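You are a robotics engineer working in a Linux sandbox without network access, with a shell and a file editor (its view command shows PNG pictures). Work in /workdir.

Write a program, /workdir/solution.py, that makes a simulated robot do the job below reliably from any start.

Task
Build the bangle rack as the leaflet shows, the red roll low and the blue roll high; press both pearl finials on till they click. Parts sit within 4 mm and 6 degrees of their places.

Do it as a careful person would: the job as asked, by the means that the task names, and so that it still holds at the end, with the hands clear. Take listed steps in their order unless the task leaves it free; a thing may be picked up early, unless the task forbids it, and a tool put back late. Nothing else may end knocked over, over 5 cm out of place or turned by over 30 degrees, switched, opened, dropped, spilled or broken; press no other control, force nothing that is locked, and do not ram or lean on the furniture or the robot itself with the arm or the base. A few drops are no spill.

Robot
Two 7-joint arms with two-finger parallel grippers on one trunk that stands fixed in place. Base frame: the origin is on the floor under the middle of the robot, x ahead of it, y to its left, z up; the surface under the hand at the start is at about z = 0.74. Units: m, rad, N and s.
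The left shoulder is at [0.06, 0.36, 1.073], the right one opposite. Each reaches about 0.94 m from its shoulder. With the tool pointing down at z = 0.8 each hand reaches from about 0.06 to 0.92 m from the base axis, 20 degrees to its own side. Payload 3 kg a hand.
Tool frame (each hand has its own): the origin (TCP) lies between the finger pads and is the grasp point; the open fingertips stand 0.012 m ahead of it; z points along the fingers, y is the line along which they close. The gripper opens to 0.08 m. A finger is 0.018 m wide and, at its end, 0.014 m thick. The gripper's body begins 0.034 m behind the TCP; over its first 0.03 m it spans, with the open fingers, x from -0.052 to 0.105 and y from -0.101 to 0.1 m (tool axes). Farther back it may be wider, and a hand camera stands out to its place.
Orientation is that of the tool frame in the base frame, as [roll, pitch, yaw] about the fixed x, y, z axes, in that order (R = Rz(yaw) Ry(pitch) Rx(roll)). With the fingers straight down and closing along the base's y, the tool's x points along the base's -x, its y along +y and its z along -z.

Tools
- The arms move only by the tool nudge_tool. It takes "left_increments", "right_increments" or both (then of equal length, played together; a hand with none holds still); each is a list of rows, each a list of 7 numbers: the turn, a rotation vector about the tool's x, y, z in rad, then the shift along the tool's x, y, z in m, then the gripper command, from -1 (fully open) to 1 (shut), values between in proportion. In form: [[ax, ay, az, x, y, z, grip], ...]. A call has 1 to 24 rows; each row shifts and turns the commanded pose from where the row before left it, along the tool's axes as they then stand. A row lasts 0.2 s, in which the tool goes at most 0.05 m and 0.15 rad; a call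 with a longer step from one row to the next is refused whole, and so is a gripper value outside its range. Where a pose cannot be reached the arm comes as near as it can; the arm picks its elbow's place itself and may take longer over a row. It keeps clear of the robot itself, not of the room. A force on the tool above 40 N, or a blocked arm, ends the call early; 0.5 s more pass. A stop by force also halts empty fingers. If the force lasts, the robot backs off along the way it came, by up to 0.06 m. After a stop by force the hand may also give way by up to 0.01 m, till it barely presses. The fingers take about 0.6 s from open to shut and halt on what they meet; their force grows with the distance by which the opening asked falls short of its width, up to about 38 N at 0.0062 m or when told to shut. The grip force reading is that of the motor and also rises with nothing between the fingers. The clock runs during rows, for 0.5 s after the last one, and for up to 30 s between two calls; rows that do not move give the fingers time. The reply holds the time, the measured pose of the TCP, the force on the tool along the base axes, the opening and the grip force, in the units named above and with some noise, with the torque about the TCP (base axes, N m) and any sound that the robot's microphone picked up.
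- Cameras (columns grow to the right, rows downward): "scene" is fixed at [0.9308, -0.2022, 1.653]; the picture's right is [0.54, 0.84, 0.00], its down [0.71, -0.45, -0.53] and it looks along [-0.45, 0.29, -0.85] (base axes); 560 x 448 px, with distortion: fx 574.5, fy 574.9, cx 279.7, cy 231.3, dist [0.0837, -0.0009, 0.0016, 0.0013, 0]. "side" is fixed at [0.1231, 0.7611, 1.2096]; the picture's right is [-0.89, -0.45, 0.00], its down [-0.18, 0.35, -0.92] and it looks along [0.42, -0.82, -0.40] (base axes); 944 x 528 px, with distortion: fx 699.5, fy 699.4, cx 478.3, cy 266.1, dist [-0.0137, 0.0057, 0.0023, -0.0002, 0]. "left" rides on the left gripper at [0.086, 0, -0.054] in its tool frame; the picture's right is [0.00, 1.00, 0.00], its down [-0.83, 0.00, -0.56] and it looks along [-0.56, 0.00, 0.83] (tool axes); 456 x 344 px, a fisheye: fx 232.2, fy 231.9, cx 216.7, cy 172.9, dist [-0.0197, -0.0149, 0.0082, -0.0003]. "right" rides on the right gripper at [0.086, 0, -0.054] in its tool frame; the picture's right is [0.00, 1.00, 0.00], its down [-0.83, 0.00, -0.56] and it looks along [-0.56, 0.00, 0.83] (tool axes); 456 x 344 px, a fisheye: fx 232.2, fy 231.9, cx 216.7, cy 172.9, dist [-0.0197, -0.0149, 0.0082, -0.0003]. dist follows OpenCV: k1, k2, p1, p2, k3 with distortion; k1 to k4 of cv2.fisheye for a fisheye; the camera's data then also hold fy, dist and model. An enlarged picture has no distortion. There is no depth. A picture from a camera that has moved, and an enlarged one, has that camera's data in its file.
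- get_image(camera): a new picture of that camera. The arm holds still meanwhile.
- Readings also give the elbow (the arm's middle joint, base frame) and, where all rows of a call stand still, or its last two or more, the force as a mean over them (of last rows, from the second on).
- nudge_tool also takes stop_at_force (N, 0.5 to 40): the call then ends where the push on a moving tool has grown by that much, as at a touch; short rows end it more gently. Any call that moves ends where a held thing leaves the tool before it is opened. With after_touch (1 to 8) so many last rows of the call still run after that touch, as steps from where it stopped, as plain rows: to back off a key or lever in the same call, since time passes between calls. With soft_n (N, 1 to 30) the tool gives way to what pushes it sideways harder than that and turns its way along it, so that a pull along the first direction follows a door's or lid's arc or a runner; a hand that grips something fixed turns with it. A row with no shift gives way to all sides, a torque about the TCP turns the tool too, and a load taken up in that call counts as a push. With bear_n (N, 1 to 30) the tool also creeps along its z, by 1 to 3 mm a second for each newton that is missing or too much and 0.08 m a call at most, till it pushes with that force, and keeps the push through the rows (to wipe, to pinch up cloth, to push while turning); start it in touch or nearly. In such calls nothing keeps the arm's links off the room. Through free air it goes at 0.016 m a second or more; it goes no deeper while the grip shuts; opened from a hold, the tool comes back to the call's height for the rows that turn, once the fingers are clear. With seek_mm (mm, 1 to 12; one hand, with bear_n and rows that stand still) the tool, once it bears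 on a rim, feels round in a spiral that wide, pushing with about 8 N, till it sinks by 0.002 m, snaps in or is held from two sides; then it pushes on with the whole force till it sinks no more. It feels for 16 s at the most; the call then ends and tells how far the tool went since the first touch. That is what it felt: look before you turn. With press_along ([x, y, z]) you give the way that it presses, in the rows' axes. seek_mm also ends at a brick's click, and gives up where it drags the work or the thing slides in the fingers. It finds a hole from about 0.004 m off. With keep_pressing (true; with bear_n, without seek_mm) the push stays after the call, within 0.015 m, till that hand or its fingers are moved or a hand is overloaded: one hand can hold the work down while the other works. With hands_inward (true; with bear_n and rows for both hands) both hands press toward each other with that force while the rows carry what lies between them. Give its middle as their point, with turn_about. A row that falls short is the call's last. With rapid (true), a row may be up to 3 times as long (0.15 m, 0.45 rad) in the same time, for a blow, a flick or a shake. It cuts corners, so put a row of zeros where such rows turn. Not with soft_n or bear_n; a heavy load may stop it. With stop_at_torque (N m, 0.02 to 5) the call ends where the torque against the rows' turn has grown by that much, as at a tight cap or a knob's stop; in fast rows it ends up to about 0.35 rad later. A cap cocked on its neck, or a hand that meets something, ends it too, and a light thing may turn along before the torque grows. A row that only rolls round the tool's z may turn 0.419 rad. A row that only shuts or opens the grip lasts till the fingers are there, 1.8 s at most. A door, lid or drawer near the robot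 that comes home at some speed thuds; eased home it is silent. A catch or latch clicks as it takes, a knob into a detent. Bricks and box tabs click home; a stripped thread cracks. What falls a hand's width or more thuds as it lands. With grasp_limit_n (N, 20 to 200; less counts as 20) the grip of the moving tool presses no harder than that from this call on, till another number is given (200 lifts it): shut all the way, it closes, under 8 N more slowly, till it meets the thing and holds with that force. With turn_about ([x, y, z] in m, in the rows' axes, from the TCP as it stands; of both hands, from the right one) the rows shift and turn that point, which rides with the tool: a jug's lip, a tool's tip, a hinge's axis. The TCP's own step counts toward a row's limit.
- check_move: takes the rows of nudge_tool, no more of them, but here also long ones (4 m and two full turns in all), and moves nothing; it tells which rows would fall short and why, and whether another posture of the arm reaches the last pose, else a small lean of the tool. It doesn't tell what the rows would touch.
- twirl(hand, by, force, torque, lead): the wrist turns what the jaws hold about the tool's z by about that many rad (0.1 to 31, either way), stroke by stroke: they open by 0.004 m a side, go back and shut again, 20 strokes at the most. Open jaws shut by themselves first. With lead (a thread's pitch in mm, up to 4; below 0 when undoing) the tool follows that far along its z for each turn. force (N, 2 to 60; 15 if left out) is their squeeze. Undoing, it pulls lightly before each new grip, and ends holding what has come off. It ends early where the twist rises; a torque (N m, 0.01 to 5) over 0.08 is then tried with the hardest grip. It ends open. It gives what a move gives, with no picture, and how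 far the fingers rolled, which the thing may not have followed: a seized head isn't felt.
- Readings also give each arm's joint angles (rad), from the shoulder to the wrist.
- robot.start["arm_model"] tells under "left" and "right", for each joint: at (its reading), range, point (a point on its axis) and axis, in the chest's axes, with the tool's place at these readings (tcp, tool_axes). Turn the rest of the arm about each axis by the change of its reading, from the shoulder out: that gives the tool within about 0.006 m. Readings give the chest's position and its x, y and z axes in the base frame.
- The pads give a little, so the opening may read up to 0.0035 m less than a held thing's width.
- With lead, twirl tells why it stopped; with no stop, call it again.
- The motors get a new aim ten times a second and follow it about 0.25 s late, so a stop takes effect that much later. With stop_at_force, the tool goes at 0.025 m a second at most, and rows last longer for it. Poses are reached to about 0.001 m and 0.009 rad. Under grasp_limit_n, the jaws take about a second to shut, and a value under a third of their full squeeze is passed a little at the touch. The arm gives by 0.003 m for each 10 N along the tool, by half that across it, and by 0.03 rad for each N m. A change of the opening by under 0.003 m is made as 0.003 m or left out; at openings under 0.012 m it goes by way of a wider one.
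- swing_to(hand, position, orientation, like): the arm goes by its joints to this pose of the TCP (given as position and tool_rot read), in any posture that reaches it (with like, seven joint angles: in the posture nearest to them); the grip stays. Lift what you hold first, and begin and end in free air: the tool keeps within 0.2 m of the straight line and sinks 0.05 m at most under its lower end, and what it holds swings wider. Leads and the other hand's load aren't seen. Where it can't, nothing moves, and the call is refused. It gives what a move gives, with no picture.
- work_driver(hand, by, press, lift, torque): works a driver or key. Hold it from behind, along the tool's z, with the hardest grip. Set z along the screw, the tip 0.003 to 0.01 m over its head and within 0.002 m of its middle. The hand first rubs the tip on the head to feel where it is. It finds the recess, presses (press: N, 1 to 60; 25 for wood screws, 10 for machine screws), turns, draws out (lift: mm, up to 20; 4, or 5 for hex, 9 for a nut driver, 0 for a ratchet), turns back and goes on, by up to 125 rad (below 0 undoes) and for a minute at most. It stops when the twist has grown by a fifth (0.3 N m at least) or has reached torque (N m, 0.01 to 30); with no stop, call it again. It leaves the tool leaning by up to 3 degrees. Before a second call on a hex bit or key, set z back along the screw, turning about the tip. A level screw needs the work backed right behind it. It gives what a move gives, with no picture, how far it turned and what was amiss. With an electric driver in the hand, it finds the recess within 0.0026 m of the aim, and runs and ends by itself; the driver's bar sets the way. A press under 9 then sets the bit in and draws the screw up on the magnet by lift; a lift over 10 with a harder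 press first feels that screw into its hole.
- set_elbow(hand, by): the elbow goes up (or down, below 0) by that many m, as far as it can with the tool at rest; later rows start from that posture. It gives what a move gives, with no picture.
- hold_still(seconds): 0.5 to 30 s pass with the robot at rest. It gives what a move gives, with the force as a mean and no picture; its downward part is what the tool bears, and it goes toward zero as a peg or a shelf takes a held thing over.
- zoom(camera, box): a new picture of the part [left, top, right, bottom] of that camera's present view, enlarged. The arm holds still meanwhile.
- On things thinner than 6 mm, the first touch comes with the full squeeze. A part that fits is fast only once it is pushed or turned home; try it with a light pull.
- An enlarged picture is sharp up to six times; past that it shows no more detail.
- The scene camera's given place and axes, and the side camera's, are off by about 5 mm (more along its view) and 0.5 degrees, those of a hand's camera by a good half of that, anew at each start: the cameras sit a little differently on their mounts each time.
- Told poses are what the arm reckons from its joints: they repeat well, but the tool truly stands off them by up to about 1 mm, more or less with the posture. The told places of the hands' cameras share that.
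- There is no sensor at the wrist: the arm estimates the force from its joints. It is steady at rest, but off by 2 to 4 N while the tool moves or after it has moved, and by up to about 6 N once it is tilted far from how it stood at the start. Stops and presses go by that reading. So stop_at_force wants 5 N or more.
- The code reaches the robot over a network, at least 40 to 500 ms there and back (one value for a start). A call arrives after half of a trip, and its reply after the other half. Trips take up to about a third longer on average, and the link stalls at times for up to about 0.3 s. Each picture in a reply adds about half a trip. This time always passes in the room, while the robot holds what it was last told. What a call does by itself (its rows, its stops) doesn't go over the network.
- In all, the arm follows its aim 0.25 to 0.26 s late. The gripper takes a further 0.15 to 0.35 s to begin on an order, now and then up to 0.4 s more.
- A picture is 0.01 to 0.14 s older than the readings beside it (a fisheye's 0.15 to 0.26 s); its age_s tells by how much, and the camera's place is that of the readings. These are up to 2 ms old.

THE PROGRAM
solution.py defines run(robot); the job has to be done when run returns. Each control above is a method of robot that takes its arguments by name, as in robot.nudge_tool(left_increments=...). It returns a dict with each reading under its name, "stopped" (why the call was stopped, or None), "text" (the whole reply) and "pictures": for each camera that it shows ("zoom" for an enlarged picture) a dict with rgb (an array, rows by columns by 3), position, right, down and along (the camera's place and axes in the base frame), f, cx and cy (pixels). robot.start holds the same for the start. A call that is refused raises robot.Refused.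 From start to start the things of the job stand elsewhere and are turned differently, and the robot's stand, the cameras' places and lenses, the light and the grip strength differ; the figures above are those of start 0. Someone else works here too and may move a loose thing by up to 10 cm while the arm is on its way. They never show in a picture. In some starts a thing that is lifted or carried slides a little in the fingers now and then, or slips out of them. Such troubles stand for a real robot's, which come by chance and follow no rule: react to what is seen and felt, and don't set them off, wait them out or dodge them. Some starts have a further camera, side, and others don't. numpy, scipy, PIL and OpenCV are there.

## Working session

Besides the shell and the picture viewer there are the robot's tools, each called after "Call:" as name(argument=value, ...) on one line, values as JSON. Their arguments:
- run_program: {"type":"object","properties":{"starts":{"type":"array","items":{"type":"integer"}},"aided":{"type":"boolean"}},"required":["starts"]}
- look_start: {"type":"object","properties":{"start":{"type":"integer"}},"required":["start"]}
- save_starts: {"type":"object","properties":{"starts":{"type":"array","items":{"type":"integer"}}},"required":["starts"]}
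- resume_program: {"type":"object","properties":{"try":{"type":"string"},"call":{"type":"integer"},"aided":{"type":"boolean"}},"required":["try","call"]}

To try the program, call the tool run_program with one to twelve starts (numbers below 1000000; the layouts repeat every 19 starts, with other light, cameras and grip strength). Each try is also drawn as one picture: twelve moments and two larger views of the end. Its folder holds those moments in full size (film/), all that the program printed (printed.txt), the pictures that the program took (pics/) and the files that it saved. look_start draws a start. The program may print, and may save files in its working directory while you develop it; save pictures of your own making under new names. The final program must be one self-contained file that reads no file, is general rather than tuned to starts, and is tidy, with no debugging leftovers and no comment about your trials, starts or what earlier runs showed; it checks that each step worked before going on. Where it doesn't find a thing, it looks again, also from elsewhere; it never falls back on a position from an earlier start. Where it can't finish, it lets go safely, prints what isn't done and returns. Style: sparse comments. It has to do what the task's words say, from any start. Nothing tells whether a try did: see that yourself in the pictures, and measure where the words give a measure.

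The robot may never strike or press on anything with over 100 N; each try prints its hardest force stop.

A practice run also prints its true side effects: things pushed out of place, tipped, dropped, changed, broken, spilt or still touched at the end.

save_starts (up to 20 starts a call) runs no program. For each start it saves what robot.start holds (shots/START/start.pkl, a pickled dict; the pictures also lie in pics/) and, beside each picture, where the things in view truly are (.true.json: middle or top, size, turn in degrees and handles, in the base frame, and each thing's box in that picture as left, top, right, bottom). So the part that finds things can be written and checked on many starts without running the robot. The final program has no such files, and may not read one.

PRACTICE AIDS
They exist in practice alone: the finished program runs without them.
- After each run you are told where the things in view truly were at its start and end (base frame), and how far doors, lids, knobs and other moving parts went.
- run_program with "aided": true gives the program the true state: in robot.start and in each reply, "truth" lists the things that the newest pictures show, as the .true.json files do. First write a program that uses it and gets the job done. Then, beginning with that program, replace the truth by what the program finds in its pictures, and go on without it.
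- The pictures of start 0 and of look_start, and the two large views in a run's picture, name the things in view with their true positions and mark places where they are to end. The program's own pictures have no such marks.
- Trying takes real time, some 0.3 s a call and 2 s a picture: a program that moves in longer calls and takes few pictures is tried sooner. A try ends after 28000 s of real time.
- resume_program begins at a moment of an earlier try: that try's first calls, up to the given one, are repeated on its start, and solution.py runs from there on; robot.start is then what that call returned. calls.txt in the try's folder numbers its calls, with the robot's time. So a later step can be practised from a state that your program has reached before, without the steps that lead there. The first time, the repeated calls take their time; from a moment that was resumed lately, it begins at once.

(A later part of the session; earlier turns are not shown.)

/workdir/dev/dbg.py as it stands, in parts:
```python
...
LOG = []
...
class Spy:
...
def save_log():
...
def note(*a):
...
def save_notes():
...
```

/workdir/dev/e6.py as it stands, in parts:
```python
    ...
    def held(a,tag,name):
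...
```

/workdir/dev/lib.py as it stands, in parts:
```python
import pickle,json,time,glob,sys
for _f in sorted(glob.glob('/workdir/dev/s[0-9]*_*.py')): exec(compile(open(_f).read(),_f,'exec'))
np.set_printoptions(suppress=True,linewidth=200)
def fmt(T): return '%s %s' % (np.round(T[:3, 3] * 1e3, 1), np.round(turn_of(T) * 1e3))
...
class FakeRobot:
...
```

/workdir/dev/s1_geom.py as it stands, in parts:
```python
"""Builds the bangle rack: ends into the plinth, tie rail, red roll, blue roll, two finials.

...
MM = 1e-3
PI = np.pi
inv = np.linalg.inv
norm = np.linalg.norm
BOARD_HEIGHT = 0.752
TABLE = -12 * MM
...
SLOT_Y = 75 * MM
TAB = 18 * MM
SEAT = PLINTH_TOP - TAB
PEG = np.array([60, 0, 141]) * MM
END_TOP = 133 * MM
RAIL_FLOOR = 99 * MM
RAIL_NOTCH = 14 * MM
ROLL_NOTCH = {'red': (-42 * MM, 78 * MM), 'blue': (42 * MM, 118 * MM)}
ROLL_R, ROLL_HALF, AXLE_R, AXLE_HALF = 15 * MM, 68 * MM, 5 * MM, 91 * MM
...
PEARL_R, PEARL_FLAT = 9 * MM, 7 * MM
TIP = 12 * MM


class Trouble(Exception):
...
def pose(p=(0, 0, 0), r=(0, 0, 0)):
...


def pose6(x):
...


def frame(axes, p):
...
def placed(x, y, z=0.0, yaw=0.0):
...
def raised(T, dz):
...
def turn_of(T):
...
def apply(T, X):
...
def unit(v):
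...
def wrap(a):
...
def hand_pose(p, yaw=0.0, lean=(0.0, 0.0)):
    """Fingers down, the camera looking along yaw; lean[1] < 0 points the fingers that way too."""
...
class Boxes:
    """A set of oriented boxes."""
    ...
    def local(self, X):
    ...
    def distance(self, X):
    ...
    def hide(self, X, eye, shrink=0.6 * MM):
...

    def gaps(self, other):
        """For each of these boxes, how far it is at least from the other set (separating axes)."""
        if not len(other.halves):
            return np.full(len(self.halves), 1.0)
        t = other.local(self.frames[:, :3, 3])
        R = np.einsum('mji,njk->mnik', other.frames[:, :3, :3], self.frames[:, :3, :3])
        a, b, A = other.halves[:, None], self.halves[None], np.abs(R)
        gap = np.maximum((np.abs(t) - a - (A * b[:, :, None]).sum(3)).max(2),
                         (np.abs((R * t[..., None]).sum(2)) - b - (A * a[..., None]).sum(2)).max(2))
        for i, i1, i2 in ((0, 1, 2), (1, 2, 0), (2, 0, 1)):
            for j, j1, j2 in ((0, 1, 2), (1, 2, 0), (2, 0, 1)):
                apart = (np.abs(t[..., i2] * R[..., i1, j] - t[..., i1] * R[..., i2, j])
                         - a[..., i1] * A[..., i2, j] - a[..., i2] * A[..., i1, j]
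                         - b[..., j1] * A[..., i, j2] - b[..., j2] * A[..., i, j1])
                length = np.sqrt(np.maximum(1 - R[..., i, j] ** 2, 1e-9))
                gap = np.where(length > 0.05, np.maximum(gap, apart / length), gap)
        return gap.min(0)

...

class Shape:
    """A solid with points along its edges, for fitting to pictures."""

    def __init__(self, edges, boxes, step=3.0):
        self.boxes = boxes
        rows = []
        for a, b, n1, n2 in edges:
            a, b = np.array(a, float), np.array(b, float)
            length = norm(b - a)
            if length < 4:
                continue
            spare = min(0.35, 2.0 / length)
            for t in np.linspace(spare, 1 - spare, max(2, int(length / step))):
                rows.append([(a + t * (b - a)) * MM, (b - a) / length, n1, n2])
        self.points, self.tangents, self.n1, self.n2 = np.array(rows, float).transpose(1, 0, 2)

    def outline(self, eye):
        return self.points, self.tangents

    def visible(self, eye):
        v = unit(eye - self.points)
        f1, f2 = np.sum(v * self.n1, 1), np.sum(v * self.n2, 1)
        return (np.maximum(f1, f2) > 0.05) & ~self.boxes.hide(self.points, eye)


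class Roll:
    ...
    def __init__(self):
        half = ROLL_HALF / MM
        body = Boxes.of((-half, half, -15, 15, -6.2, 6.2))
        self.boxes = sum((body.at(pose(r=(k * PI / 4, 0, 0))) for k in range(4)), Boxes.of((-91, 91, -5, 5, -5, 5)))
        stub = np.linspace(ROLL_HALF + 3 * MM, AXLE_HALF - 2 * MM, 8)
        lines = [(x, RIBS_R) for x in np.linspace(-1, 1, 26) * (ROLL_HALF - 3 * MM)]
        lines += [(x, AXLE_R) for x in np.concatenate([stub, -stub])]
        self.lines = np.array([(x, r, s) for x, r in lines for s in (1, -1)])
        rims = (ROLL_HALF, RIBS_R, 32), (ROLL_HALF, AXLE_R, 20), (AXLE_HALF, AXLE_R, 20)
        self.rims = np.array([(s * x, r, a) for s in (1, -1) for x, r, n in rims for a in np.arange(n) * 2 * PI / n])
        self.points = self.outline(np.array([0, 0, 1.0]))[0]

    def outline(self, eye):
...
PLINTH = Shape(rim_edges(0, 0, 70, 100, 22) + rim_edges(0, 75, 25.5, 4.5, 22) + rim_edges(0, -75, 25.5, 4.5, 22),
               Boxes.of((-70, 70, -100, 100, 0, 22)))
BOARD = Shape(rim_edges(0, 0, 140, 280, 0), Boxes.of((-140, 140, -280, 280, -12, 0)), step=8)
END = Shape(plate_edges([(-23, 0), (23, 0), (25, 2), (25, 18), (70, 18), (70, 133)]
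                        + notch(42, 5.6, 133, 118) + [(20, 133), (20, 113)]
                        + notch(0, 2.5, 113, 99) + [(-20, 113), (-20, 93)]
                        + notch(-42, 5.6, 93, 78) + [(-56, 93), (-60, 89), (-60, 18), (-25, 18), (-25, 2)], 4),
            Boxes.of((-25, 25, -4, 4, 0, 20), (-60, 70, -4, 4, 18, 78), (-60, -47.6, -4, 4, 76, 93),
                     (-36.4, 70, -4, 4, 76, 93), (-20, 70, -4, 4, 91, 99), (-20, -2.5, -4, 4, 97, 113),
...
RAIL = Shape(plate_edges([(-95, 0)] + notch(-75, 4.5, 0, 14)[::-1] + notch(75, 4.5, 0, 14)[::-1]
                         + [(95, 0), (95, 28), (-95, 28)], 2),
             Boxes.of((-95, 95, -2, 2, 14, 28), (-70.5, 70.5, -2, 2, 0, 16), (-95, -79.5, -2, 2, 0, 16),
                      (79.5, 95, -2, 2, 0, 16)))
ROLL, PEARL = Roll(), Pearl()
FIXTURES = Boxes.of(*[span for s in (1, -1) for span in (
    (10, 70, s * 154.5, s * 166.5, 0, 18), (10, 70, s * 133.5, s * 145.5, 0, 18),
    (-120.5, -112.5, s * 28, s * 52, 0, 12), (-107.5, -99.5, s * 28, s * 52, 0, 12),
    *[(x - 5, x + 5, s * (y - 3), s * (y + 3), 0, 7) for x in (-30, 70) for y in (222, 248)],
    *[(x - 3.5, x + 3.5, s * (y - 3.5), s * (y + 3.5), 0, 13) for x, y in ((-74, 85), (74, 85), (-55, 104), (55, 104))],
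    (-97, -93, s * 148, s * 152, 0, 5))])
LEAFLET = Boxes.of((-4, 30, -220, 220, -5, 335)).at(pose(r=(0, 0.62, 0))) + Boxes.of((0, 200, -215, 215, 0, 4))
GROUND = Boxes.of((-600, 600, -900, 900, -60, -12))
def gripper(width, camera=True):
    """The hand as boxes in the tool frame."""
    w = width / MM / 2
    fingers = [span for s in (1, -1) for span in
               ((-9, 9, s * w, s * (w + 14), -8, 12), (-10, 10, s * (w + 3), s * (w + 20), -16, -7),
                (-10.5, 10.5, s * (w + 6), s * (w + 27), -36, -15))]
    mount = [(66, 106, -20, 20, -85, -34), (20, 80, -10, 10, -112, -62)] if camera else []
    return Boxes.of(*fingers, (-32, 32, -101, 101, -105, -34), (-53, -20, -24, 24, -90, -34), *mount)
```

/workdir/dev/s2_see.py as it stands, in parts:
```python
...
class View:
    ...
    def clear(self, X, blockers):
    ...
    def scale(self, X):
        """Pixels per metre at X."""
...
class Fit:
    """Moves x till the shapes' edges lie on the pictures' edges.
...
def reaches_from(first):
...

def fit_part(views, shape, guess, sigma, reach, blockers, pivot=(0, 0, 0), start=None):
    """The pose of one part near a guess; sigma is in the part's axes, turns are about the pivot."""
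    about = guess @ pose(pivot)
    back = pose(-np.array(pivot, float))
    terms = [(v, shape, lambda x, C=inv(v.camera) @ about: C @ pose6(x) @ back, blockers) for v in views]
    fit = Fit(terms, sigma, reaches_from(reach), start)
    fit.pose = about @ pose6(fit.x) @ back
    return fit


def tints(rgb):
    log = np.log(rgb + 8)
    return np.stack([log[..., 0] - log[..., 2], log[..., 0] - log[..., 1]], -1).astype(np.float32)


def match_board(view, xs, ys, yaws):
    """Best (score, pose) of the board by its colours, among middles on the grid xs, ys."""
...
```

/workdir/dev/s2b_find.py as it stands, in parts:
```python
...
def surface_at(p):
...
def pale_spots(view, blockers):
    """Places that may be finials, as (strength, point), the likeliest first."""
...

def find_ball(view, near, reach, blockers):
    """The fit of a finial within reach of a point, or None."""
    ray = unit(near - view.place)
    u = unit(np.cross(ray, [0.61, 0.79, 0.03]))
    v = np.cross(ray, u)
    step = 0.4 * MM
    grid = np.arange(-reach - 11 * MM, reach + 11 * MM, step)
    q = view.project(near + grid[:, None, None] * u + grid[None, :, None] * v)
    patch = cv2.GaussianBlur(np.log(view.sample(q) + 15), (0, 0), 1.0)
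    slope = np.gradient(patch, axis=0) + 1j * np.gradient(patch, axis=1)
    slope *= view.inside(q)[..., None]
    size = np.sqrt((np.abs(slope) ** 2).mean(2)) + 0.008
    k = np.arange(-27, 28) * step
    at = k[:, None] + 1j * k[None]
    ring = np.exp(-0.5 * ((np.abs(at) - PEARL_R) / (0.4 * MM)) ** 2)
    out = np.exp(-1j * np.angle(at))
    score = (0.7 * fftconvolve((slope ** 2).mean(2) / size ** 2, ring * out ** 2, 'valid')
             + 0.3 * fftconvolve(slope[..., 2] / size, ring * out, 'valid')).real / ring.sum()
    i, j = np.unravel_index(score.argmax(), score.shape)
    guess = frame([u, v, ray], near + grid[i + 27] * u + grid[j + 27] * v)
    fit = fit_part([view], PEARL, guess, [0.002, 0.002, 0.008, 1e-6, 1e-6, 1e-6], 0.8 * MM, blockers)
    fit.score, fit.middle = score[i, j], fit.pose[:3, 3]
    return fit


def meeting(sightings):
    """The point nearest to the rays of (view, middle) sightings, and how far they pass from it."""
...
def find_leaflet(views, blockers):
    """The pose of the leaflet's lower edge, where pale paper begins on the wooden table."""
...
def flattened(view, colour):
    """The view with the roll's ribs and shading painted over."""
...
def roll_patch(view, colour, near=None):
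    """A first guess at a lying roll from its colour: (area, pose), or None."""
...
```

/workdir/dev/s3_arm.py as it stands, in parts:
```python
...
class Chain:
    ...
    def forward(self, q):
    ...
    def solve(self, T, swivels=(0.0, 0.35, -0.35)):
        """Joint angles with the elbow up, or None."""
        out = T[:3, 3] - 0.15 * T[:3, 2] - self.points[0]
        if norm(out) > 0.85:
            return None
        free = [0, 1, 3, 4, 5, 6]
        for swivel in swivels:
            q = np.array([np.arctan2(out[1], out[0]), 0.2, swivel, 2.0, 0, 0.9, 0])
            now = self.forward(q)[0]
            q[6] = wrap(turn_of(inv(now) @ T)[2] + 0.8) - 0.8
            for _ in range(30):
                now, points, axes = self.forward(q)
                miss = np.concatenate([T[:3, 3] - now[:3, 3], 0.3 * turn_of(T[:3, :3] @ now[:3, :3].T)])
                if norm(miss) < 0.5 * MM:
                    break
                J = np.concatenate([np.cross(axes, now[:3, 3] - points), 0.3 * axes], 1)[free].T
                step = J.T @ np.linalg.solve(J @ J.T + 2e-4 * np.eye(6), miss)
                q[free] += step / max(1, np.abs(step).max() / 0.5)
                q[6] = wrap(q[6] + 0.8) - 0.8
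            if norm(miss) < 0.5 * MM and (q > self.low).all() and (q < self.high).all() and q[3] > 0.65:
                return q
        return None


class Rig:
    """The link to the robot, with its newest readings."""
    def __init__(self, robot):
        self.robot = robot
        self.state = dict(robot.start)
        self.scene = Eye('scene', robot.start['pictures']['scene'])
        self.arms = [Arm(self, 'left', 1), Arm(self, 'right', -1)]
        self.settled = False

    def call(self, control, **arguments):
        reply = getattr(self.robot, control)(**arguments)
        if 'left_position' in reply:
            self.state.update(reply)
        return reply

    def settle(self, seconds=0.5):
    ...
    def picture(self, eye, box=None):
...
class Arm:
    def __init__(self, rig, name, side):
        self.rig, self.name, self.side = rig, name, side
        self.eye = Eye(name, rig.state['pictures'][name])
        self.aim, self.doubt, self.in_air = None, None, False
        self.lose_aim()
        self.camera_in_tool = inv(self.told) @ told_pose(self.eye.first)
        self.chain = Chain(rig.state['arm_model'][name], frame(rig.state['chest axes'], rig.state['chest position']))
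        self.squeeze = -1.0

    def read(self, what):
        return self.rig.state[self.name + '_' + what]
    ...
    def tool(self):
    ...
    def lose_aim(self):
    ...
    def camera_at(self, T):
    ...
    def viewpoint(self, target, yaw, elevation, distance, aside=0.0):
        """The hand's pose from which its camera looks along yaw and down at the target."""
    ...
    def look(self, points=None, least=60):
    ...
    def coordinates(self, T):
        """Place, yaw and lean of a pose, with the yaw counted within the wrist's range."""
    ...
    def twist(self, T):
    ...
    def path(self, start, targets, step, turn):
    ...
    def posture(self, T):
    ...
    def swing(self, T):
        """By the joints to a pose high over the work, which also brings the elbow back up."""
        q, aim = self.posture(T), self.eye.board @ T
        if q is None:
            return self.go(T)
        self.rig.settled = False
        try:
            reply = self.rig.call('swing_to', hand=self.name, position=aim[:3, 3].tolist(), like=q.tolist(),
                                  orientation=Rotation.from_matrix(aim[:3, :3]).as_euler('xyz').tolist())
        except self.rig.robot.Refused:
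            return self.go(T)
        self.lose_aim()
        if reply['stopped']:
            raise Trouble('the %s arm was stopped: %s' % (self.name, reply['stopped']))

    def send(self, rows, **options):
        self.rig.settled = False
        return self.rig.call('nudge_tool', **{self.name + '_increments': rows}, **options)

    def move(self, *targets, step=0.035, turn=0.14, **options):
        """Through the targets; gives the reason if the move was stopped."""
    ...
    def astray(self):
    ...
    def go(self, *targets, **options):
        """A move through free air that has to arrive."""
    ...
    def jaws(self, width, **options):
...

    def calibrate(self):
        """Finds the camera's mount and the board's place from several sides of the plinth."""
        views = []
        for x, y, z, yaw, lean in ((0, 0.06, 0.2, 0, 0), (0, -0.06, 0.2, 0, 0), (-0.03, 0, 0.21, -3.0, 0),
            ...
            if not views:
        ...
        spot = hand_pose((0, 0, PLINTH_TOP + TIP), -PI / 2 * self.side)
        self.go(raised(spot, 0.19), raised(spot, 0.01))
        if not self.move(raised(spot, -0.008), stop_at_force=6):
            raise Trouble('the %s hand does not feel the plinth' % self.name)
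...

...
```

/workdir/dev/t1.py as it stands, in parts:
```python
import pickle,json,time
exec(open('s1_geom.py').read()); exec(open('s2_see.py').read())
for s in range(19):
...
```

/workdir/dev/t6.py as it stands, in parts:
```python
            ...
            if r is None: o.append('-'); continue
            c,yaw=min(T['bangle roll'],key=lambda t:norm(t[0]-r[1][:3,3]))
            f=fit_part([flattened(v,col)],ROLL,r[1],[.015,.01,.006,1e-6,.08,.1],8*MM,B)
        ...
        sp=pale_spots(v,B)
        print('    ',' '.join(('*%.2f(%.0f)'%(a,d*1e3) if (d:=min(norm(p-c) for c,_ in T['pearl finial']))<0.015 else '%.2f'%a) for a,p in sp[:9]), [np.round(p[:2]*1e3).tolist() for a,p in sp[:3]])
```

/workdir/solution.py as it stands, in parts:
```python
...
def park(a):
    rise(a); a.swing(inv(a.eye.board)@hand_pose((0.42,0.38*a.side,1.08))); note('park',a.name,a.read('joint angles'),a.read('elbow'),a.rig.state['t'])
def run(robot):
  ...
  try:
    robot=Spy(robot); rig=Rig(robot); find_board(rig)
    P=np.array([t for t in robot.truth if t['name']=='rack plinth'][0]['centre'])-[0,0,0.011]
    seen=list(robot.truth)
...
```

```bash
cd /workdir/dev; python3 - <<'E'
s=open('s1_geom.py').read()
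i=s.index("    def gaps(self, other):"); j=s.index("class Shape:")
s=s[:i]+'''    def gaps(self, other, most):
        """For each of these boxes, how far it is at least from the other set (by separating axes)."""
        gaps = np.full(len(self.halves), most)
        t = other.local(self.frames[:, :3, 3])
        m, n = np.nonzero(norm(np.maximum(np.abs(t) - other.halves[:, None], 0), axis=2) < norm(self.halves, axis=1) + most)
        t, a, b = t[m, n], other.halves[m], self.halves[n]
        R = other.frames[m, :3, :3].transpose(0, 2, 1) @ self.frames[n, :3, :3]
        A = np.abs(R)
        gap = np.maximum((np.abs(t) - a - (A * b[:, None]).sum(2)).max(1),
                         (np.abs((R * t[..., None]).sum(1)) - b - (A * a[..., None]).sum(1)).max(1))
        for i, i1, i2 in ((0, 1, 2), (1, 2, 0), (2, 0, 1)):
            for j, j1, j2 in ((0, 1, 2), (1, 2, 0), (2, 0, 1)):
                apart = (np.abs(t[:, i2] * R[:, i1, j] - t[:, i1] * R[:, i2, j]) - a[:, i1] * A[:, i2, j]
                         - a[:, i2] * A[:, i1, j] - b[:, j1] * A[:, i, j2] - b[:, j2] * A[:, i, j1])
                length = np.sqrt(np.maximum(1 - R[:, i, j] ** 2, 1e-9))
                gap = np.where(length > 0.05, np.maximum(gap, apart / length), gap)
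        np.minimum.at(gaps, n, gap)
        return gaps

    def clearance(self, poses, other, most=0.02):
        """The gap to the other set with these boxes at each of the poses."""
        flat = np.reshape(poses, (-1, 1, 4, 4))
        out = [np.zeros(0)]
        for i in range(0, len(flat), 200):
            part = flat[i:i + 200]
            moved = Boxes(part @ self.frames, np.tile(self.halves, (len(part), 1)))
            out.append(moved.gaps(other, most).reshape(len(part), -1).min(1))
        return np.concatenate(out).reshape(np.shape(poses)[:-2])


'''+s[j:]
s=s.replace("(-53, -20, -24, 24, -90, -34), *mount)","(-53, -20, -24, 24, -90, -34),\n                    (-55, 55, -55, 55, -290, -105), *mount)")
s=s.replace("        self.points = self.outline(np.array([0, 0, 1.0]))[0]\n","        self.points = self.outline(np.array([0, 0, 1.0]))[0][::3]\n")
open('s1_geom.py','w').write(s)

s=open('s2_see.py').read()
i=s.index("def fit_part"); j=s.index("def tints")
s=s[:i]+'''def fit_group(views, things, about, sigma, reach, blockers, start=None):
    """One small motion about a frame that brings (shape, pose) things onto the pictures."""
    terms = [(v, shape, lambda x, C=inv(v.camera) @ about, B=inv(about) @ T: C @ pose6(x) @ B, blockers)
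             for v in views for shape, T in things]
    fit = Fit(terms, sigma, reaches_from(reach), start)
    fit.motion = about @ pose6(fit.x) @ inv(about)
    return fit


def fit_part(views, shape, guess, sigma, reach, blockers, pivot=(0, 0, 0), start=None):
    """The pose of one part near a guess; sigma is in the part's axes, turns are about the pivot."""
    fit = fit_group(views, [(shape, guess)], guess @ pose(pivot), sigma, reach, blockers, start)
    fit.pose = fit.motion @ guess
    return fit


'''+s[j:]
open('s2_see.py','w').write(s)

s=open('s3_arm.py').read()
s=s.replace("        self.settled = False\n\n    def call","        self.settled = False\n        self.sounds = []\n\n    def call")
s=s.replace("            self.state.update(reply)\n","            self.state.update(reply)\n        self.sounds += [line for line in reply['text'].splitlines() if line.startswith('heard')]\n")
s=s.replace("q = np.array([np.arctan2(out[1], out[0]), 0.2,","q = np.array([np.arctan2(out[1], out[0]) * self.axes[0, 2], 0.2,")
s=s.replace('''            now = self.forward(q)[0]
            q[6] = wrap(turn_of(inv(now) @ T)[2] + 0.8) - 0.8
''','''            now, _, axes = self.forward(q)
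            q[6] = turn_of(T[:3, :3] @ now[:3, :3].T) @ axes[6]
''').replace("q[6] = wrap(q[6] + 0.8) - 0.8","q[6] = wrap(q[6] - middle) + middle").replace("        free = [0, 1, 3, 4, 5, 6]\n","        free, middle = [0, 1, 3, 4, 5, 6], (self.low[6] + self.high[6]) / 2\n")
s=s.replace("self.go(raised(spot, 0.19), raised(spot, 0.01))\n        if not self.move(raised(spot, -0.008), stop_at_force=6):","self.go(raised(spot, 0.19), raised(spot, 0.03))\n        if not self.move(raised(spot, -0.025), stop_at_force=6):")
s=s.replace("        self.squeeze = -1.0\n","        self.squeeze = -1.0\n        self.parked = False\n")
s=s.replace("    def send(self, rows, **options):\n        self.rig.settled = False\n","    def send(self, rows, **options):\n        self.rig.settled = self.parked = False\n")
s=s.replace("        self.rig.settled = False\n        try:\n","        self.rig.settled = self.parked = False\n        try:\n")
s=s.replace('''    def calibrate(self):''','''    def seek(self, force, radius):
        """Presses down and feels round for the hole."""
        self.send([[0.0] * 6 + [self.squeeze]] * 2, bear_n=force, seek_mm=radius / MM,
                  press_along=(-self.tool[2, :3]).tolist())
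        self.lose_aim()

    def rise(self):
        if self.goal[2, 3] < HIGH - 5 * MM:
            self.go(raised(self.goal, HIGH - self.goal[2, 3]))

    def park(self):
        if not self.parked:
            self.rise()
            self.swing(inv(self.eye.board) @ hand_pose((0.42, 0.38 * self.side, BOARD_HEIGHT + 0.33)))
            self.parked = True

    def calibrate(self):''')
open('s3_arm.py','w').write(s)
s=open('s1_geom.py').read()
s=s.replace("TIP = 12 * MM\n","TIP = 12 * MM\nHIGH = 0.25\n")
open('s1_geom.py','w').write(s)
E
cat > s4_parts.py <<'E'


# ---------------------------------------------------------------- the parts

YAWS = np.arange(24) * PI / 12
HOLDERS = [placed(0.04, 0.15 * s, 0, yaw) for s in (1, -1) for yaw in (0, PI)]


class Part:
    """goals: its poses in the rack; entry: how far it sinks in there; slack: how far off it may sit."""
    view_elevations, view_distance, views = (0.9, 1.1), 0.27, 2
    hand_starts = [(0, 0, -slid * MM, 0, 0, 0) for slid in (0, 7, 14, 21, 28)]

    def __init__(self, name):
        self.name = name
        self.pose, self.last = None, np.zeros(3)
        self.done = False
        self.failed_grasps = []

    @property
    def boxes(self):
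        return Boxes() if self.pose is None else self.shape.boxes.at(self.pose)

    @property
    def points(self):
        return apply(self.pose, self.shape.points)

    @property
    def middle(self):
        return self.points.mean(0)

    def lose(self):
        if self.pose is not None:
            self.last = self.middle
        self.pose, self.done = None, False

    def prepared(self, view):
        return view

    def follow(self, views, blockers, reach):
        """Corrects the pose from pictures; tells whether the part is about where it was thought to be."""
        fit = fit_part([self.prepared(v) for v in views], self.shape, self.pose, self.sigma, reach, blockers,
                       self.shape.points.mean(0))
        self.share = fit.share
        if fit.share < 0.55 or fit.count < 20:
            return False
        self.pose = fit.pose
        return True

    def in_hand(self, view, tool, blockers):
        """Corrects the pose of the held part, which may have slid in the fingers."""
        view, pivot = self.prepared(view), apply(inv(self.pose), tool[:3, 3])
        fits = [fit_part([view], self.shape, self.pose, self.hand_sigma, 3 * MM, blockers, pivot, start)
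                for start in self.hand_starts]
        fit = max(fits, key=lambda f: f.share - 2 * norm(f.x[:3]))
        self.share = fit.share
        if fit.share > 0.5:
            self.pose = fit.pose
        return fit.share > 0.5

    def off(self, goals):
        """How far the part's far points are from the nearest of these poses."""
        return min(norm(apply(T, self.shape.points) - self.points, axis=1).max() for T in goals)


class End(Part):
    shape, thickness, opening, entry, slack = END, 8 * MM, 0.03, TAB, 6 * MM
    sigma = [0.005, 0.003, 0.002, 0.03, 0.02, 0.02]
    hand_sigma = [0.004, 0.001, 0.012, 0.005, 0.04, 0.005]

    def __init__(self, name, side):
        super().__init__(name)
        self.side = side
        self.goals = [placed(0, SLOT_Y * side, SEAT)]
        self.rests = HOLDERS

    def grasps(self):
        return [(cost, self.pose @ hand_pose((x, 0, 0.111)), self.opening) for cost, x in ((0, 0.024), (0.5, 0.012))]


class Rail(Part):
    shape, thickness, opening, entry, slack = RAIL, 4 * MM, 0.02, 2 * RAIL_NOTCH, 4 * MM
    sigma = [0.005, 0.003, 0.002, 0.04, 0.01, 0.02]
    hand_sigma = [0.004, 0.001, 0.01, 0.005, 0.04, 0.005]
    hand_starts = Part.hand_starts[:4]
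    goals = [placed(0, 0, SEAT + RAIL_FLOOR - RAIL_NOTCH, yaw) for yaw in (-PI / 2, PI / 2)]
    rests = [placed(-0.11, 0, 0, yaw) for yaw in (-PI / 2, PI / 2)]

    def grasps(self):
        return [(30 * z + 10 * abs(x), self.pose @ hand_pose((x, 0, z), yaw), self.opening)
                for z in (0.016, 0.019, 0.022) for x in (0, 0.015, -0.015) for yaw in (0, PI)]


class BangleRoll(Part):
    shape, thickness, opening, entry, slack = ROLL, 2 * ROLL_R, 0.04, 22 * MM, 4.5 * MM
    sigma = [0.01, 0.01, 0.004, 1e-6, 0.08, 0.1]
    hand_sigma = [0.005, 0.001, 0.004, 1e-6, 0.06, 0.01]
    hand_starts = [(0, 0, -slid * MM, 0, pitch, 0) for slid in (0, 6) for pitch in (0, 0.1, -0.1)]
    spins = [pose(r=(0, 0, yaw)) @ pose(r=(spin, 0, 0)) for yaw in (0, PI) for spin in np.radians(np.arange(-80, 81, 5))]

    def __init__(self, colour):
        super().__init__(colour + ' roll')
        self.colour = colour
        x, floor = ROLL_NOTCH[colour]
        self.goals = [placed(x, 0, SEAT + floor + AXLE_R, PI / 2) @ spin for spin in self.spins]
        places = [placed(x, s * y, z) for s in (1, -1) for x, y, z in
                  ((0.02, 0.235, 0.017), (-0.02, 0.195, ROLL_R), (0, 0.33, TABLE + ROLL_R), (0, 0.41, TABLE + ROLL_R))]
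        self.rests = [T @ spin for T in places for spin in self.spins[::2]]

    def prepared(self, view):
        return flattened(view, self.colour)

    def off(self, goals):
        tips = np.array([[AXLE_HALF, 0, 0], [-AXLE_HALF, 0, 0]])
        return min(norm(apply(T, tips) - apply(self.pose, tips), axis=1).max() for T in goals)

    def grasps(self):
        along = self.pose[:3, 0]
        across = unit(np.cross([0, 0, 1], along))
        self.pose = frame([along, across, np.cross(along, across)], self.pose[:3, 3])
        return [(25 * abs(x) + abs(lean) + 80 * back + 30 * (0.05 - opening),
                 self.pose @ hand_pose((x, 0, 0), yaw, (lean, 0)) @ pose((0, 0, MM - back)), opening)
                for x in np.arange(-0.048, 0.049, 0.012) for yaw in (0, PI) for lean in np.arange(-0.6, 0.61, 0.2)
                for back in (0, 0.004, 0.008) for opening in (0.05, 0.038)]


class Finial(Part):
    shape, thickness, opening, entry, slack = PEARL, 2 * PEARL_R, 0.03, 8 * MM, 3 * MM
    view_elevations, view_distance, views = (0.62, 0.8, 1.0), 0.22, 4

    def __init__(self):
        super().__init__('finial')
        self.hole = None
        self.goals = []

    @property
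    def standing(self):
        return self.hole is not None and self.hole[2] < -0.99

    def lose(self):
        super().lose()
        self.hole = None

    def sight(self, view, blockers, reach):
        fit = find_ball(view, self.middle, reach, blockers)
        self.share = fit.share
        good = fit.score > 0.25 and fit.share > 0.55 and fit.count > 15
        return fit.middle if good and abs(norm(fit.middle - view.place) / norm(self.middle - view.place) - 1) < 0.1 else None

    def follow(self, views, blockers, reach):
        middle = self.sight(views[-1], blockers, reach + 4 * MM)
        if middle is None:
            return False
        eye = views[-1].place
        middle = eye + (middle - eye) * (self.middle[2] - eye[2]) / (middle[2] - eye[2])
        if norm(middle - self.middle) > 3 * MM:
            self.hole = None
        self.pose = pose(middle - self.middle) @ self.pose
        return True

    def in_hand(self, view, tool, blockers):
        middle = self.sight(view, blockers, 7 * MM)
        if middle is not None:
            self.pose = pose(middle - self.middle) @ self.pose
        return middle is not None

    def off(self, goals):
        return min(norm(T[:3, 3] - self.middle) for T in goals)

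    def grasps(self, leans=(0, 0.17, -0.17, 0.35, -0.35), deep=True):
        height = self.middle[2] - surface_at(self.middle)
        out = []
        for lean in leans:
            lowest = TIP - (min(height, PEARL_R) - 1.3 * MM - 8 * MM * abs(np.sin(lean))) / np.cos(lean)
            depth = min(lowest, 9 * MM) if deep else 8.5 * MM
            out += [(2 * abs(lean) + 150 * abs(x) + 40 * (0.034 - opening),
                     hand_pose(self.middle, yaw, (0, lean)) @ pose((x, 0, -depth)), opening)
                    for yaw in YAWS for x in (0, 0.003, -0.003) for opening in (0.034, 0.025)]
        return out
E
cat > s5_job.py <<'E'


# ---------------------------------------------------------------- planning

def tilt_of(T):
    return np.arccos(np.clip(-np.asarray(T)[..., 2, 2], -1, 1))


def room_costs(hands, opening, obstacles):
    """A cost for how tight it is for the open hand to get to each pose and away; inf where it can't."""
    hands, body = np.reshape(hands, (-1, 4, 4)), gripper(opening)
    cost = np.where(body.clearance(hands, obstacles, 2 * MM) > -0.6 * MM, 0.0, np.inf)
    i = np.flatnonzero(cost == 0)
    near = [pose((0, 0, up)) @ hands[i] @ pose((0, 0, -back)) for up, back in ((0.003, 0), (0, 0.012), (0, APPROACH))]
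    far = [pose((0, 0, up)) @ hands[i] for up in np.arange(0.02, HIGH, 0.04)]
    gap = body.clearance(near + far, obstacles, 5 * MM).min(0) if len(i) else np.zeros(0)
    cost[i] = np.where(gap > 0.3 * MM, 3 * np.clip(1 - gap / (4 * MM), 0, 1) ** 1.5, np.inf)
    return cost


class Plan:
    def __init__(self, cost, arm, hand, opening, goal):
        self.cost, self.arm, self.hand, self.opening, self.goal = cost, arm, hand, opening, goal


def strain(arm, hand):
    """A cost for how awkward a pose is for the arm; inf where it is out of reach."""
    q = arm.posture(hand)
    if q is None or arm.posture(raised(hand, 0.06)) is None:
        return np.inf
    return max(0, arm.twist(hand) - 1.7) * 0.6 + max(0, 1.0 - q[3]) * 2 + max(0, -hand[1, 3] * arm.side) * 3


def best_put(arm, part, hand, goals, obstacles, costs=None):
    """(cost, goal) for the best of the goals, for a part that the hand holds as it lies now."""
    goals = np.array(goals)
    hands = goals @ inv(part.pose) @ hand
    costs = np.where(tilt_of(hands) < 0.75, 0.5 * tilt_of(hands), np.inf) + (0 if costs is None else costs)
    i = np.flatnonzero(np.isfinite(costs))
    costs[i] += room_costs(hands[i], part.opening, obstacles)
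    best, now = (np.inf, None), arm.coordinates(hand)
    for i in np.argsort(costs):
        if costs[i] >= best[0]:
            break
        way = arm.coordinates(hands[i]) - now
        cost = costs[i] + 0.15 * abs(way[3]) + norm(way[:2])
        if cost < best[0]:
            cost += strain(arm, hands[i])
            if cost < best[0]:
                best = cost, goals[i]
    return best


def best_plan(arms, part, grasps, goals_for, obstacles):
    """The best way to take the part and put it to a goal; goals_for(hand) gives (goals, their costs)."""
    costs, hands, openings = [np.array(column) for column in zip(*grasps)]
    for opening in set(openings):
        costs[openings == opening] += room_costs(hands[openings == opening], opening, obstacles)
    for failed in part.failed_grasps:
        costs += 1.5 * (np.abs(hands - failed)[:, :3].max(1) < [0.3, 0.3, 0.3, 0.008]).all(1)
    best = None
    for i in np.argsort(costs)[:400]:
        if costs[i] >= (best.cost - 0.15 if best else np.inf):
            break
        for arm in arms:
            cost = costs[i] + strain(arm, hands[i])
            if cost < (best.cost - 0.15 if best else np.inf):
                goals, extra = goals_for(hands[i])
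                more, goal = best_put(arm, part, hands[i], goals, obstacles, extra)
                if cost + more < (best.cost if best else np.inf):
                    best = Plan(cost + more, arm, hands[i], openings[i], goal)
    return best


# ---------------------------------------------------------------- the job

class Job:
    def __init__(self, robot):
        self.rig = Rig(robot)
        self.arms = self.rig.arms
        self.ends = [End('left end', 1), End('right end', -1)]
        self.rail = Rail('tie rail')
        self.rolls = [BangleRoll('red'), BangleRoll('blue')]
        self.finials = [Finial(), Finial()]
        self.parts = self.ends + [self.rail] + self.rolls + self.finials
        self.fixed = GROUND + BOARD.boxes + PLINTH.boxes + FIXTURES
        self.held = None

    def obstacles(self, *without):
        return sum((part.boxes for part in self.parts if part not in without), self.fixed)

    # moving

    def use(self, arm):
        for other in self.arms:
            if other is not arm:
                other.park()
        return arm

    def free_way(self, arm, start, targets, body, obstacles, margin):
        poses = arm.path(start, targets, 0.012, 0.1)
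        return body.clearance(poses, obstacles, margin * 1.01).min() >= margin

    def travel(self, arm, T):
        """The empty hand goes to a pose that is open from above."""
        self.use(arm)
        way = arm.coordinates(T) - arm.coordinates(arm.goal)
        short = norm(way[:2]) < 0.22 and abs(way[3]) < 1.2
        if short and self.free_way(arm, arm.goal, [T], gripper(arm.width), self.obstacles(), 0.012):
            return arm.go(T)
        arm.rise()
        above = raised(T, max(0, HIGH - T[2, 3]))
        arm.swing(above)
        if above[2, 3] > T[2, 3]:
            arm.go(T)

    def carry(self, arm, part, T, vias):
        """The held part goes to a pose, no higher than it needs to with room for a slide in the fingers."""
        load = part.shape.boxes.at(inv(arm.tool) @ part.pose)
        body, obstacles = gripper(arm.width) + load, self.obstacles(part)
        at, poses = arm.goal, []
        for xy in [*vias, T[:2, 3]]:
            to = T.copy()
            to[:2, 3] = xy
            lowest = at[2, 3] if xy is not T[:2, 3] and len(poses) < 2 * len(vias) else min(at[2, 3], T[2, 3])
            for z in np.arange(lowest, lowest + 0.3, 0.01):
                a, b = raised(at, z - at[2, 3]), raised(to, z - to[2, 3])
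                if all(self.free_way(arm, raised(a, -sag), [raised(b, -sag)], boxes, obstacles, 4 * MM)
                       for boxes, sag in ((load, SAG), (body, 0))) and \
                        body.clearance([raised(b, up) for up in (0.03, 0.06, 0.1, 0.14)], obstacles).min() > 4 * MM:
                    break
            poses += [a, b]
            at = b
        arm.go(*poses, T, step=0.025, turn=0.12)

    # looking

    def find_board(self):
        for arm in self.arms:
            arm.eye.board = placed(0, 0, BOARD_HEIGHT)
            arm.park()
        scene = self.rig.scene
        scene.board = placed(0, 0, BOARD_HEIGHT)
        view = self.rig.picture(scene)
        score, T = match_board(view, np.arange(0.3, 0.8, 0.004), np.arange(-0.3, 0.3, 0.004), np.radians(np.arange(-40, 41, 4)))
        if score < 0.5:
            raise Trouble('the work board is not in sight')
        for eye in [scene] + [arm.eye for arm in self.arms]:
            eye.board = eye.board @ T

    def overview(self, p):
        """A wide picture from high over a place, by the arm on that side."""
        arms = sorted(self.arms, key=lambda arm: -arm.side * p[1])
        for arm in arms:
            for elevation, yaw in ((1.45, -0.3), (1.3, -0.3), (1.3, -1.0), (1.15, -0.5), (1.0, -0.5), (1.45, -2.0)):
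                T = arm.viewpoint(np.array([p[0], p[1], 0]), yaw * arm.side, elevation, 0.33)
                T = raised(T, max(0, HIGH - T[2, 3]))
                if strain(arm, T) < 1:
                    self.open(self.use(arm))
                    self.travel(arm, T)
                    return arm.look()
        return None

    def open(self, arm):
        if arm.width < 0.075:
            arm.rise()
            arm.jaws(0.08)

    def survey(self):
        views = []
        for arm in self.arms:
            self.use(arm).calibrate()
            views += [self.overview((x, y * arm.side)) for x, y in ((0.04, 0.07), (-0.03, 0.3))]
        views = [view for view in views if view]
        for part in self.parts[:5]:
            self.spot(part, views)
        score, T = find_leaflet(views, self.obstacles())
        self.fixed += LEAFLET.at(T if score > 0.08 else placed(0.17, 0, TABLE))
        for part in self.parts:
            if part.pose is None:
                self.search(part, views)

    def spot(self, part, views):
        """A first pose for a part from wide pictures."""
        blockers = self.obstacles(part)
        if isinstance(part, Finial):
            for p in likely_spots(views, blockers)[:4]:
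                part.pose = pose(p)
                if self.study(part):
                    return True
                part.pose = None
            return False
        if isinstance(part, BangleRoll):
            patches = [(roll_patch(view, part.colour), view) for view in views]
            guesses = [(patch[1], [view]) for patch, view in patches if patch]
        else:
            places = part.goals[:1] + [T for T in part.rests if isinstance(part, Rail) or T[1, 3] * part.side > 0]
            guesses = [(T, views) for T in places]
        best = (0, None)
        for guess, seen in guesses:
            part.pose = guess
            if part.follow(seen, blockers, 6 * MM):
                near = max(view.scale(part.middle) * view.clear(part.points, blockers).mean() for view in seen)
                best = max(best, (part.share * near, part.pose), key=lambda b: b[0])
        part.pose = best[1]
        return part.pose is not None

    def search(self, part, views=()):
        """Looks for a part in the given pictures, then from over its last place and over all the table."""
        part.lose()
        if views and self.spot(part, views):
            return
        places = [(x, y) for x, side in ((0.1, 0.0), (-0.12, 0.12), (0.1, 0.22), (-0.05, 0.38), (0.15, 0.42))
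                  for y in {side, -side}]
        for p in [part.last[:2]] + sorted(places, key=lambda p: norm(p - part.last[:2])):
            view = self.overview(p)
            if view and self.spot(part, [view]):
                return
        raise Trouble('the %s is not to be found' % part.name)

    def next_viewpoint(self, part, rays):
        """(arm, pose, ray) for a clear look at the part from a new side, or None."""
        obstacles, blockers, body = self.obstacles(), self.obstacles(part), gripper(0.08)
        points, middle, options = part.points[::max(1, len(part.points) // 40)], part.middle, []
        for arm in self.arms:
            for yaw in YAWS:
                for elevation in part.view_elevations:
                    T = arm.viewpoint(middle, yaw, elevation, part.view_distance)
                    eye = arm.camera_at(T)[:3, 3]
                    ray = unit(middle - eye)
                    apart = min([abs(wrap(yaw - np.arctan2(r[1], r[0]))) for r in rays], default=PI)
                    hidden = blockers.hide(points + (eye - points) * 0.015, eye).mean()
                    if apart < 0.5 or hidden > 0.4:
                        continue
                    cost = (3 * hidden + 2 * (elevation - part.view_elevations[0]) + part.view_cost(ray)
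                            + 1.2 * max(0, 1.5 - apart) + (0.6 if arm.parked else 0) + 0.1 * arm.twist(T)
                            + 0.5 * norm(T[:3, 3] - arm.goal[:3, 3]) + 3 * max(0, -arm.side * middle[1]))
                    options += [(cost + 0.3 * abs(aside), arm, yaw, elevation, aside, ray) for aside in (0, 0.6, -0.6)]
        for _, arm, yaw, elevation, aside, ray in sorted(options, key=lambda o: o[0]):
            T = arm.viewpoint(middle, yaw, elevation, part.view_distance, aside)
            column = [raised(T, up) for up in np.arange(0, max(0.01, HIGH - T[2, 3]), 0.04)]
            if body.clearance(column, obstacles).min() > 0.015 and strain(arm, T) < 1.2 and arm.posture(column[-1]) is not None:
                return arm, T, ray
        return None

    def close_look(self, part, rays):
        found = self.next_viewpoint(part, rays)
        if found is None:
            return None
        arm, T, ray = found
        self.open(self.use(arm))
        self.travel(arm, T)
        rays.append(ray)
        return arm.look(part.middle + (part.points - part.middle) * 1.1, 44)

    def study(self, part):
        """Close looks from several sides; tells whether the part is there."""
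        if isinstance(part, Finial):
            return self.study_finial(part, 2)
        views, rays = [], []
        while len(views) < part.views:
            view = self.close_look(part, rays)
            if view is None:
                break
            views.append(view)
            if not part.follow(views, self.obstacles(part), 6 * MM if len(views) == 1 else 3 * MM):
                return False
        return bool(views)

    def study_finial(self, part, count):
        """Finds its middle and, if it shows or all sides could be seen, the way its hole faces."""
        sightings, rays, part.hole = [], [], None
        while len(rays) < count + 3:
            view = self.close_look(part, rays)
            if view is None:
                break
            middle = part.sight(view, self.obstacles(part), 7 * MM if sightings else 16 * MM)
            if middle is None:
                if len(rays) > len(sightings) + (1 if sightings else 0):
                    return False
                continue
            sightings.append((view, middle))
            p, miss = meeting(sightings)
            if miss > 3 * MM:
                return False
            part.pose = pose(p)
            if len(sightings) < 2:
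                continue
            hole, darkness = find_hole(sightings)
            sides = np.sort([np.arctan2(*(m - v.place)[1::-1]) for v, m in sightings])
            unseen = np.diff(sides, append=sides[0] + 2 * PI).max()
            if darkness > 0.06:
                part.hole = hole
            elif unseen < (2.2 if p[2] - surface_at(p) < 8.3 * MM else 1.5):
                part.hole = np.array([0, 0, -1.0])
            if part.hole is not None or len(sightings) >= count:
                break
        return len(sightings) >= 2 and 4 * MM < part.middle[2] - surface_at(part.middle) < 0.035

    def locate(self, part):
        for _ in range(3):
            if part.pose is not None and self.study(part):
                return
            self.search(part)
        raise Trouble('the %s cannot be made out' % part.name)

    # handling

    def take(self, part, plan):
        arm, grip = plan.arm, inv(part.pose) @ plan.hand
        back = pose((0, 0, -APPROACH))
        self.travel(arm, raised(plan.hand @ back, 0.015))
        arm.jaws(plan.opening)
        before = part.points
        if not part.follow([arm.look(part.middle + (before - part.middle) * 1.1, 60)], self.obstacles(part), 4 * MM) \
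                or norm(part.points - before, axis=1).max() > 5 * MM:
            part.lose()
            raise Trouble('the %s is no longer where it lay' % part.name)
        hand = part.pose @ grip
        arm.go(hand @ back)
        if arm.move(hand, stop_at_force=7) and norm(arm.tool[:3, 3] - hand[:3, 3]) > 2.5 * MM:
            part.failed_grasps.append(hand)
            arm.go(hand @ back)
            raise Trouble('the fingers met something on the way to the %s' % part.name)
        if not -4.5 * MM < arm.jaws(0) - part.thickness < 1.5 * MM:
            part.failed_grasps.append(hand)
            arm.jaws(plan.opening)
            arm.go(hand @ back)
            raise Trouble('the fingers did not close on the %s' % part.name)
        self.held, self.grip = (arm, part), inv(arm.tool) @ part.pose
        self.grip[1, 3] -= apply(inv(arm.tool), part.middle)[1]
        arm.go(raised(arm.goal, 0.03), step=0.015)
        self.check_hold()

    def check_hold(self):
        """Looks at the held part and brings its pose up to date."""
        arm, part = self.held
        part.pose = arm.tool @ self.grip
        if arm.width > part.thickness * 0.4:
            near = part.points[norm(part.points - arm.camera_at(arm.tool)[:3, 3], axis=1) < 0.125]
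            view = arm.look(near, 90)
            part.pose = arm.tool @ self.grip
            if part.in_hand(view, arm.tool, self.obstacles(part)):
                self.grip = inv(arm.tool) @ part.pose
        if arm.width < part.thickness * 0.4:
            raise Trouble('the %s slipped out of the fingers' % part.name)

    def bring(self, goals, height, costs=None):
        """Carries the held part over the best of the goals and gives that goal."""
        arm, part = self.held
        _, goal = best_put(arm, part, arm.tool, goals, self.obstacles(part), costs)
        if goal is None:
            raise Trouble('the %s cannot be put down as it is held' % part.name)
        vias = way_round(part.middle, goal[:3, 3]) if isinstance(part, Finial) else []
        self.carry(arm, part, raised(goal @ inv(self.grip), height), vias)
        return goal

    def let_go(self):
        arm, part = self.held
        part.pose = arm.tool @ self.grip
        self.held = None
        arm.jaws(part.opening)
        arm.go(arm.goal @ pose((0, 0, -APPROACH)), step=0.015)

    def set_down(self, goals, costs=None):
        arm, part = self.held
        goal = self.bring(goals, 0.012 + SAG, costs)
        self.check_hold()
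        arm.move(raised(goal @ inv(self.grip), -0.003), stop_at_force=5)
        self.let_go()

    def seen_goal(self, goal):
        """The goal as this hand's camera finds it from the parts that make it."""
        arm, part = self.held
        ends = [end for end in self.ends if end.done and not isinstance(part, End)]
        if isinstance(part, Finial):
            ends = [end for end in ends if end.side * goal[1, 3] > 0]
        things = [(END, end.goals[0]) for end in ends] or [(PLINTH, np.eye(4))]
        points = np.concatenate([apply(T, shape.points) for shape, T in things])
        near = points[norm(points - goal[:3, 3], axis=1) < (0.04 if isinstance(part, Finial) else 0.1)]
        view = arm.look(near, 90)
        blockers = sum((other.boxes for other in self.parts if other not in ends), Boxes())
        fit = fit_group([view], things, pose(goal[:3, 3]), [0.0015, 0.0015, 0.0006, 0.003, 0.003, 0.005], 2 * MM, blockers)
        self.share = fit.share
        return fit.motion @ goal if fit.share > 0.5 else goal

    def sink(self, goal):
        """Lowers the held part into its place, by feel where it lands on the rim."""
        arm, part = self.held

        def short():
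            return (arm.tool @ self.grip)[2, 3] - goal[2, 3] > min(4 * MM, 0.45 * part.entry)

        for _ in range(3):
            arm.go(raised(goal @ inv(self.grip), part.entry + 0.004), step=0.015) if 0 else None
            hand = goal @ inv(self.grip)
            arm.go(raised(hand, max(arm.goal[2, 3] - hand[2, 3], part.entry + 0.006)))
            self.rig.settle()
            self.press(raised(hand, -0.005), 8)
            if short():
                self.check_hold()
            if short() and isinstance(part, (End, Finial)):
                arm.seek(10, 3 * MM)
            if not short():
                return
            arm.go(raised(arm.tool, 0.012))
            self.check_hold()
        raise Trouble('the %s does not go into its place' % part.name)

    def press(self, T, force):
        arm, part = self.held
        arm.move(T, stop_at_force=force)
        if arm.width < part.thickness * 0.4:
            raise Trouble('the %s slipped out of the fingers' % part.name)

    def recover(self):
        """After a trouble: leaves nothing in the fingers and gets the hands up."""
        for arm in self.arms:
            if arm.astray():
                arm.lose_aim()
        if self.held:
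            arm, part = self.held
            part.pose = arm.tool @ self.grip
            if arm.width > part.thickness * 0.4:
                try:
                    arm.go(raised(arm.goal, 0.02))
                    self.check_hold()
                    self.set_down(*self.resting_places(part))
                except Trouble:
                    if self.held and arm.width > part.thickness * 0.4:
                        arm.move(raised(arm.tool, -arm.tool[2, 3]), stop_at_force=6)
            if self.held:
                self.held = None
                arm.jaws(part.opening)
            part.lose()
        for arm in self.arms:
            arm.rise()

    def resting_places(self, part, hand=None):
        """Free places for the part beside the rack, and their costs."""
        obstacles = sum((other.boxes for other in self.parts if other is not part), Boxes())
        if not isinstance(part, Finial):
            rests = np.array(part.rests)
            return rests, np.where(part.shape.boxes.clearance(rests, obstacles) > 0.015, 0, np.inf)
        spots = np.array([(x, s * y, surface_at((x, y)) + PEARL_R) for s in (1, -1) for x, y in
                          ((-0.06, 0.19), (-0.095, 0.225), (0.02, 0.235), (-0.02, 0.33), (-0.045, 0.14))])
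        crowding = 30 * np.maximum(0.08 - obstacles.distance(spots), 0) + norm(spots - part.middle, axis=1)
        free = np.flatnonzero(obstacles.distance(spots) > 0.035)
        free = free[np.argsort(crowding[free])[:3]]
        hand = self.held[0].tool if hand is None else hand
        hold = inv(hand[:3, :3]) @ part.pose[:3, :3]
        goals, costs = [], []
        for lean in (0,) if part.hole is None else np.radians([-23, -12, 0, 12, 24, 33]):
            for yaw in YAWS[::2]:
                R = hand_pose((0, 0, 0), yaw, (0, lean))[:3, :3] @ hold
                left = 0 if part.hole is None else np.arccos(-(R @ part.pose[:3, :3].T @ part.hole)[2].clip(-1, 1))
                goals += [frame(R.T, spots[i]) for i in free]
                costs += [crowding[i] + 6 * max(left - 0.2, 0) for i in free]
        return goals, np.array(costs)

    def plan_aside(self, part):
        if isinstance(part, Finial) and part.hole is not None and not part.standing:
            grasps = [(0.3 * c, T, w) for c, T, w in part.grasps(np.radians([0, -12, 12, -23, 24, 33]), deep=False)]
        else:
            grasps = part.grasps()
        return best_plan(self.arms, part, grasps, lambda hand: self.resting_places(part, hand), self.obstacles(part))

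    def set_aside(self, part):
        plan = self.plan_aside(part)
        if plan is None:
            raise Trouble('there is no room to take the %s' % part.name)
        self.take(part, plan)
        if isinstance(part, Finial) and part.hole is not None:
            part.hole = part.pose[:3, :3] @ part.hole
        self.set_down(*self.resting_places(part))

    def free_pegs(self):
        sides = [s for s in (1, -1) if not any(f.done and f.middle[1] * s > 0 for f in self.finials)]
        return [placed(PEG[0], s * SLOT_Y, SEAT + END_TOP + PEARL_FLAT, yaw) for s in sides for yaw in YAWS]

    def plan_build(self, part, obstacles):
        if isinstance(part, Finial):
            part.goals = self.free_pegs()
        return best_plan(self.arms, part, part.grasps(), lambda hand: (part.goals, None), obstacles)

    def clear_ahead(self):
        """Moves loose parts out of places where the growing rack would shut them in."""
        for part in self.rolls + self.finials:
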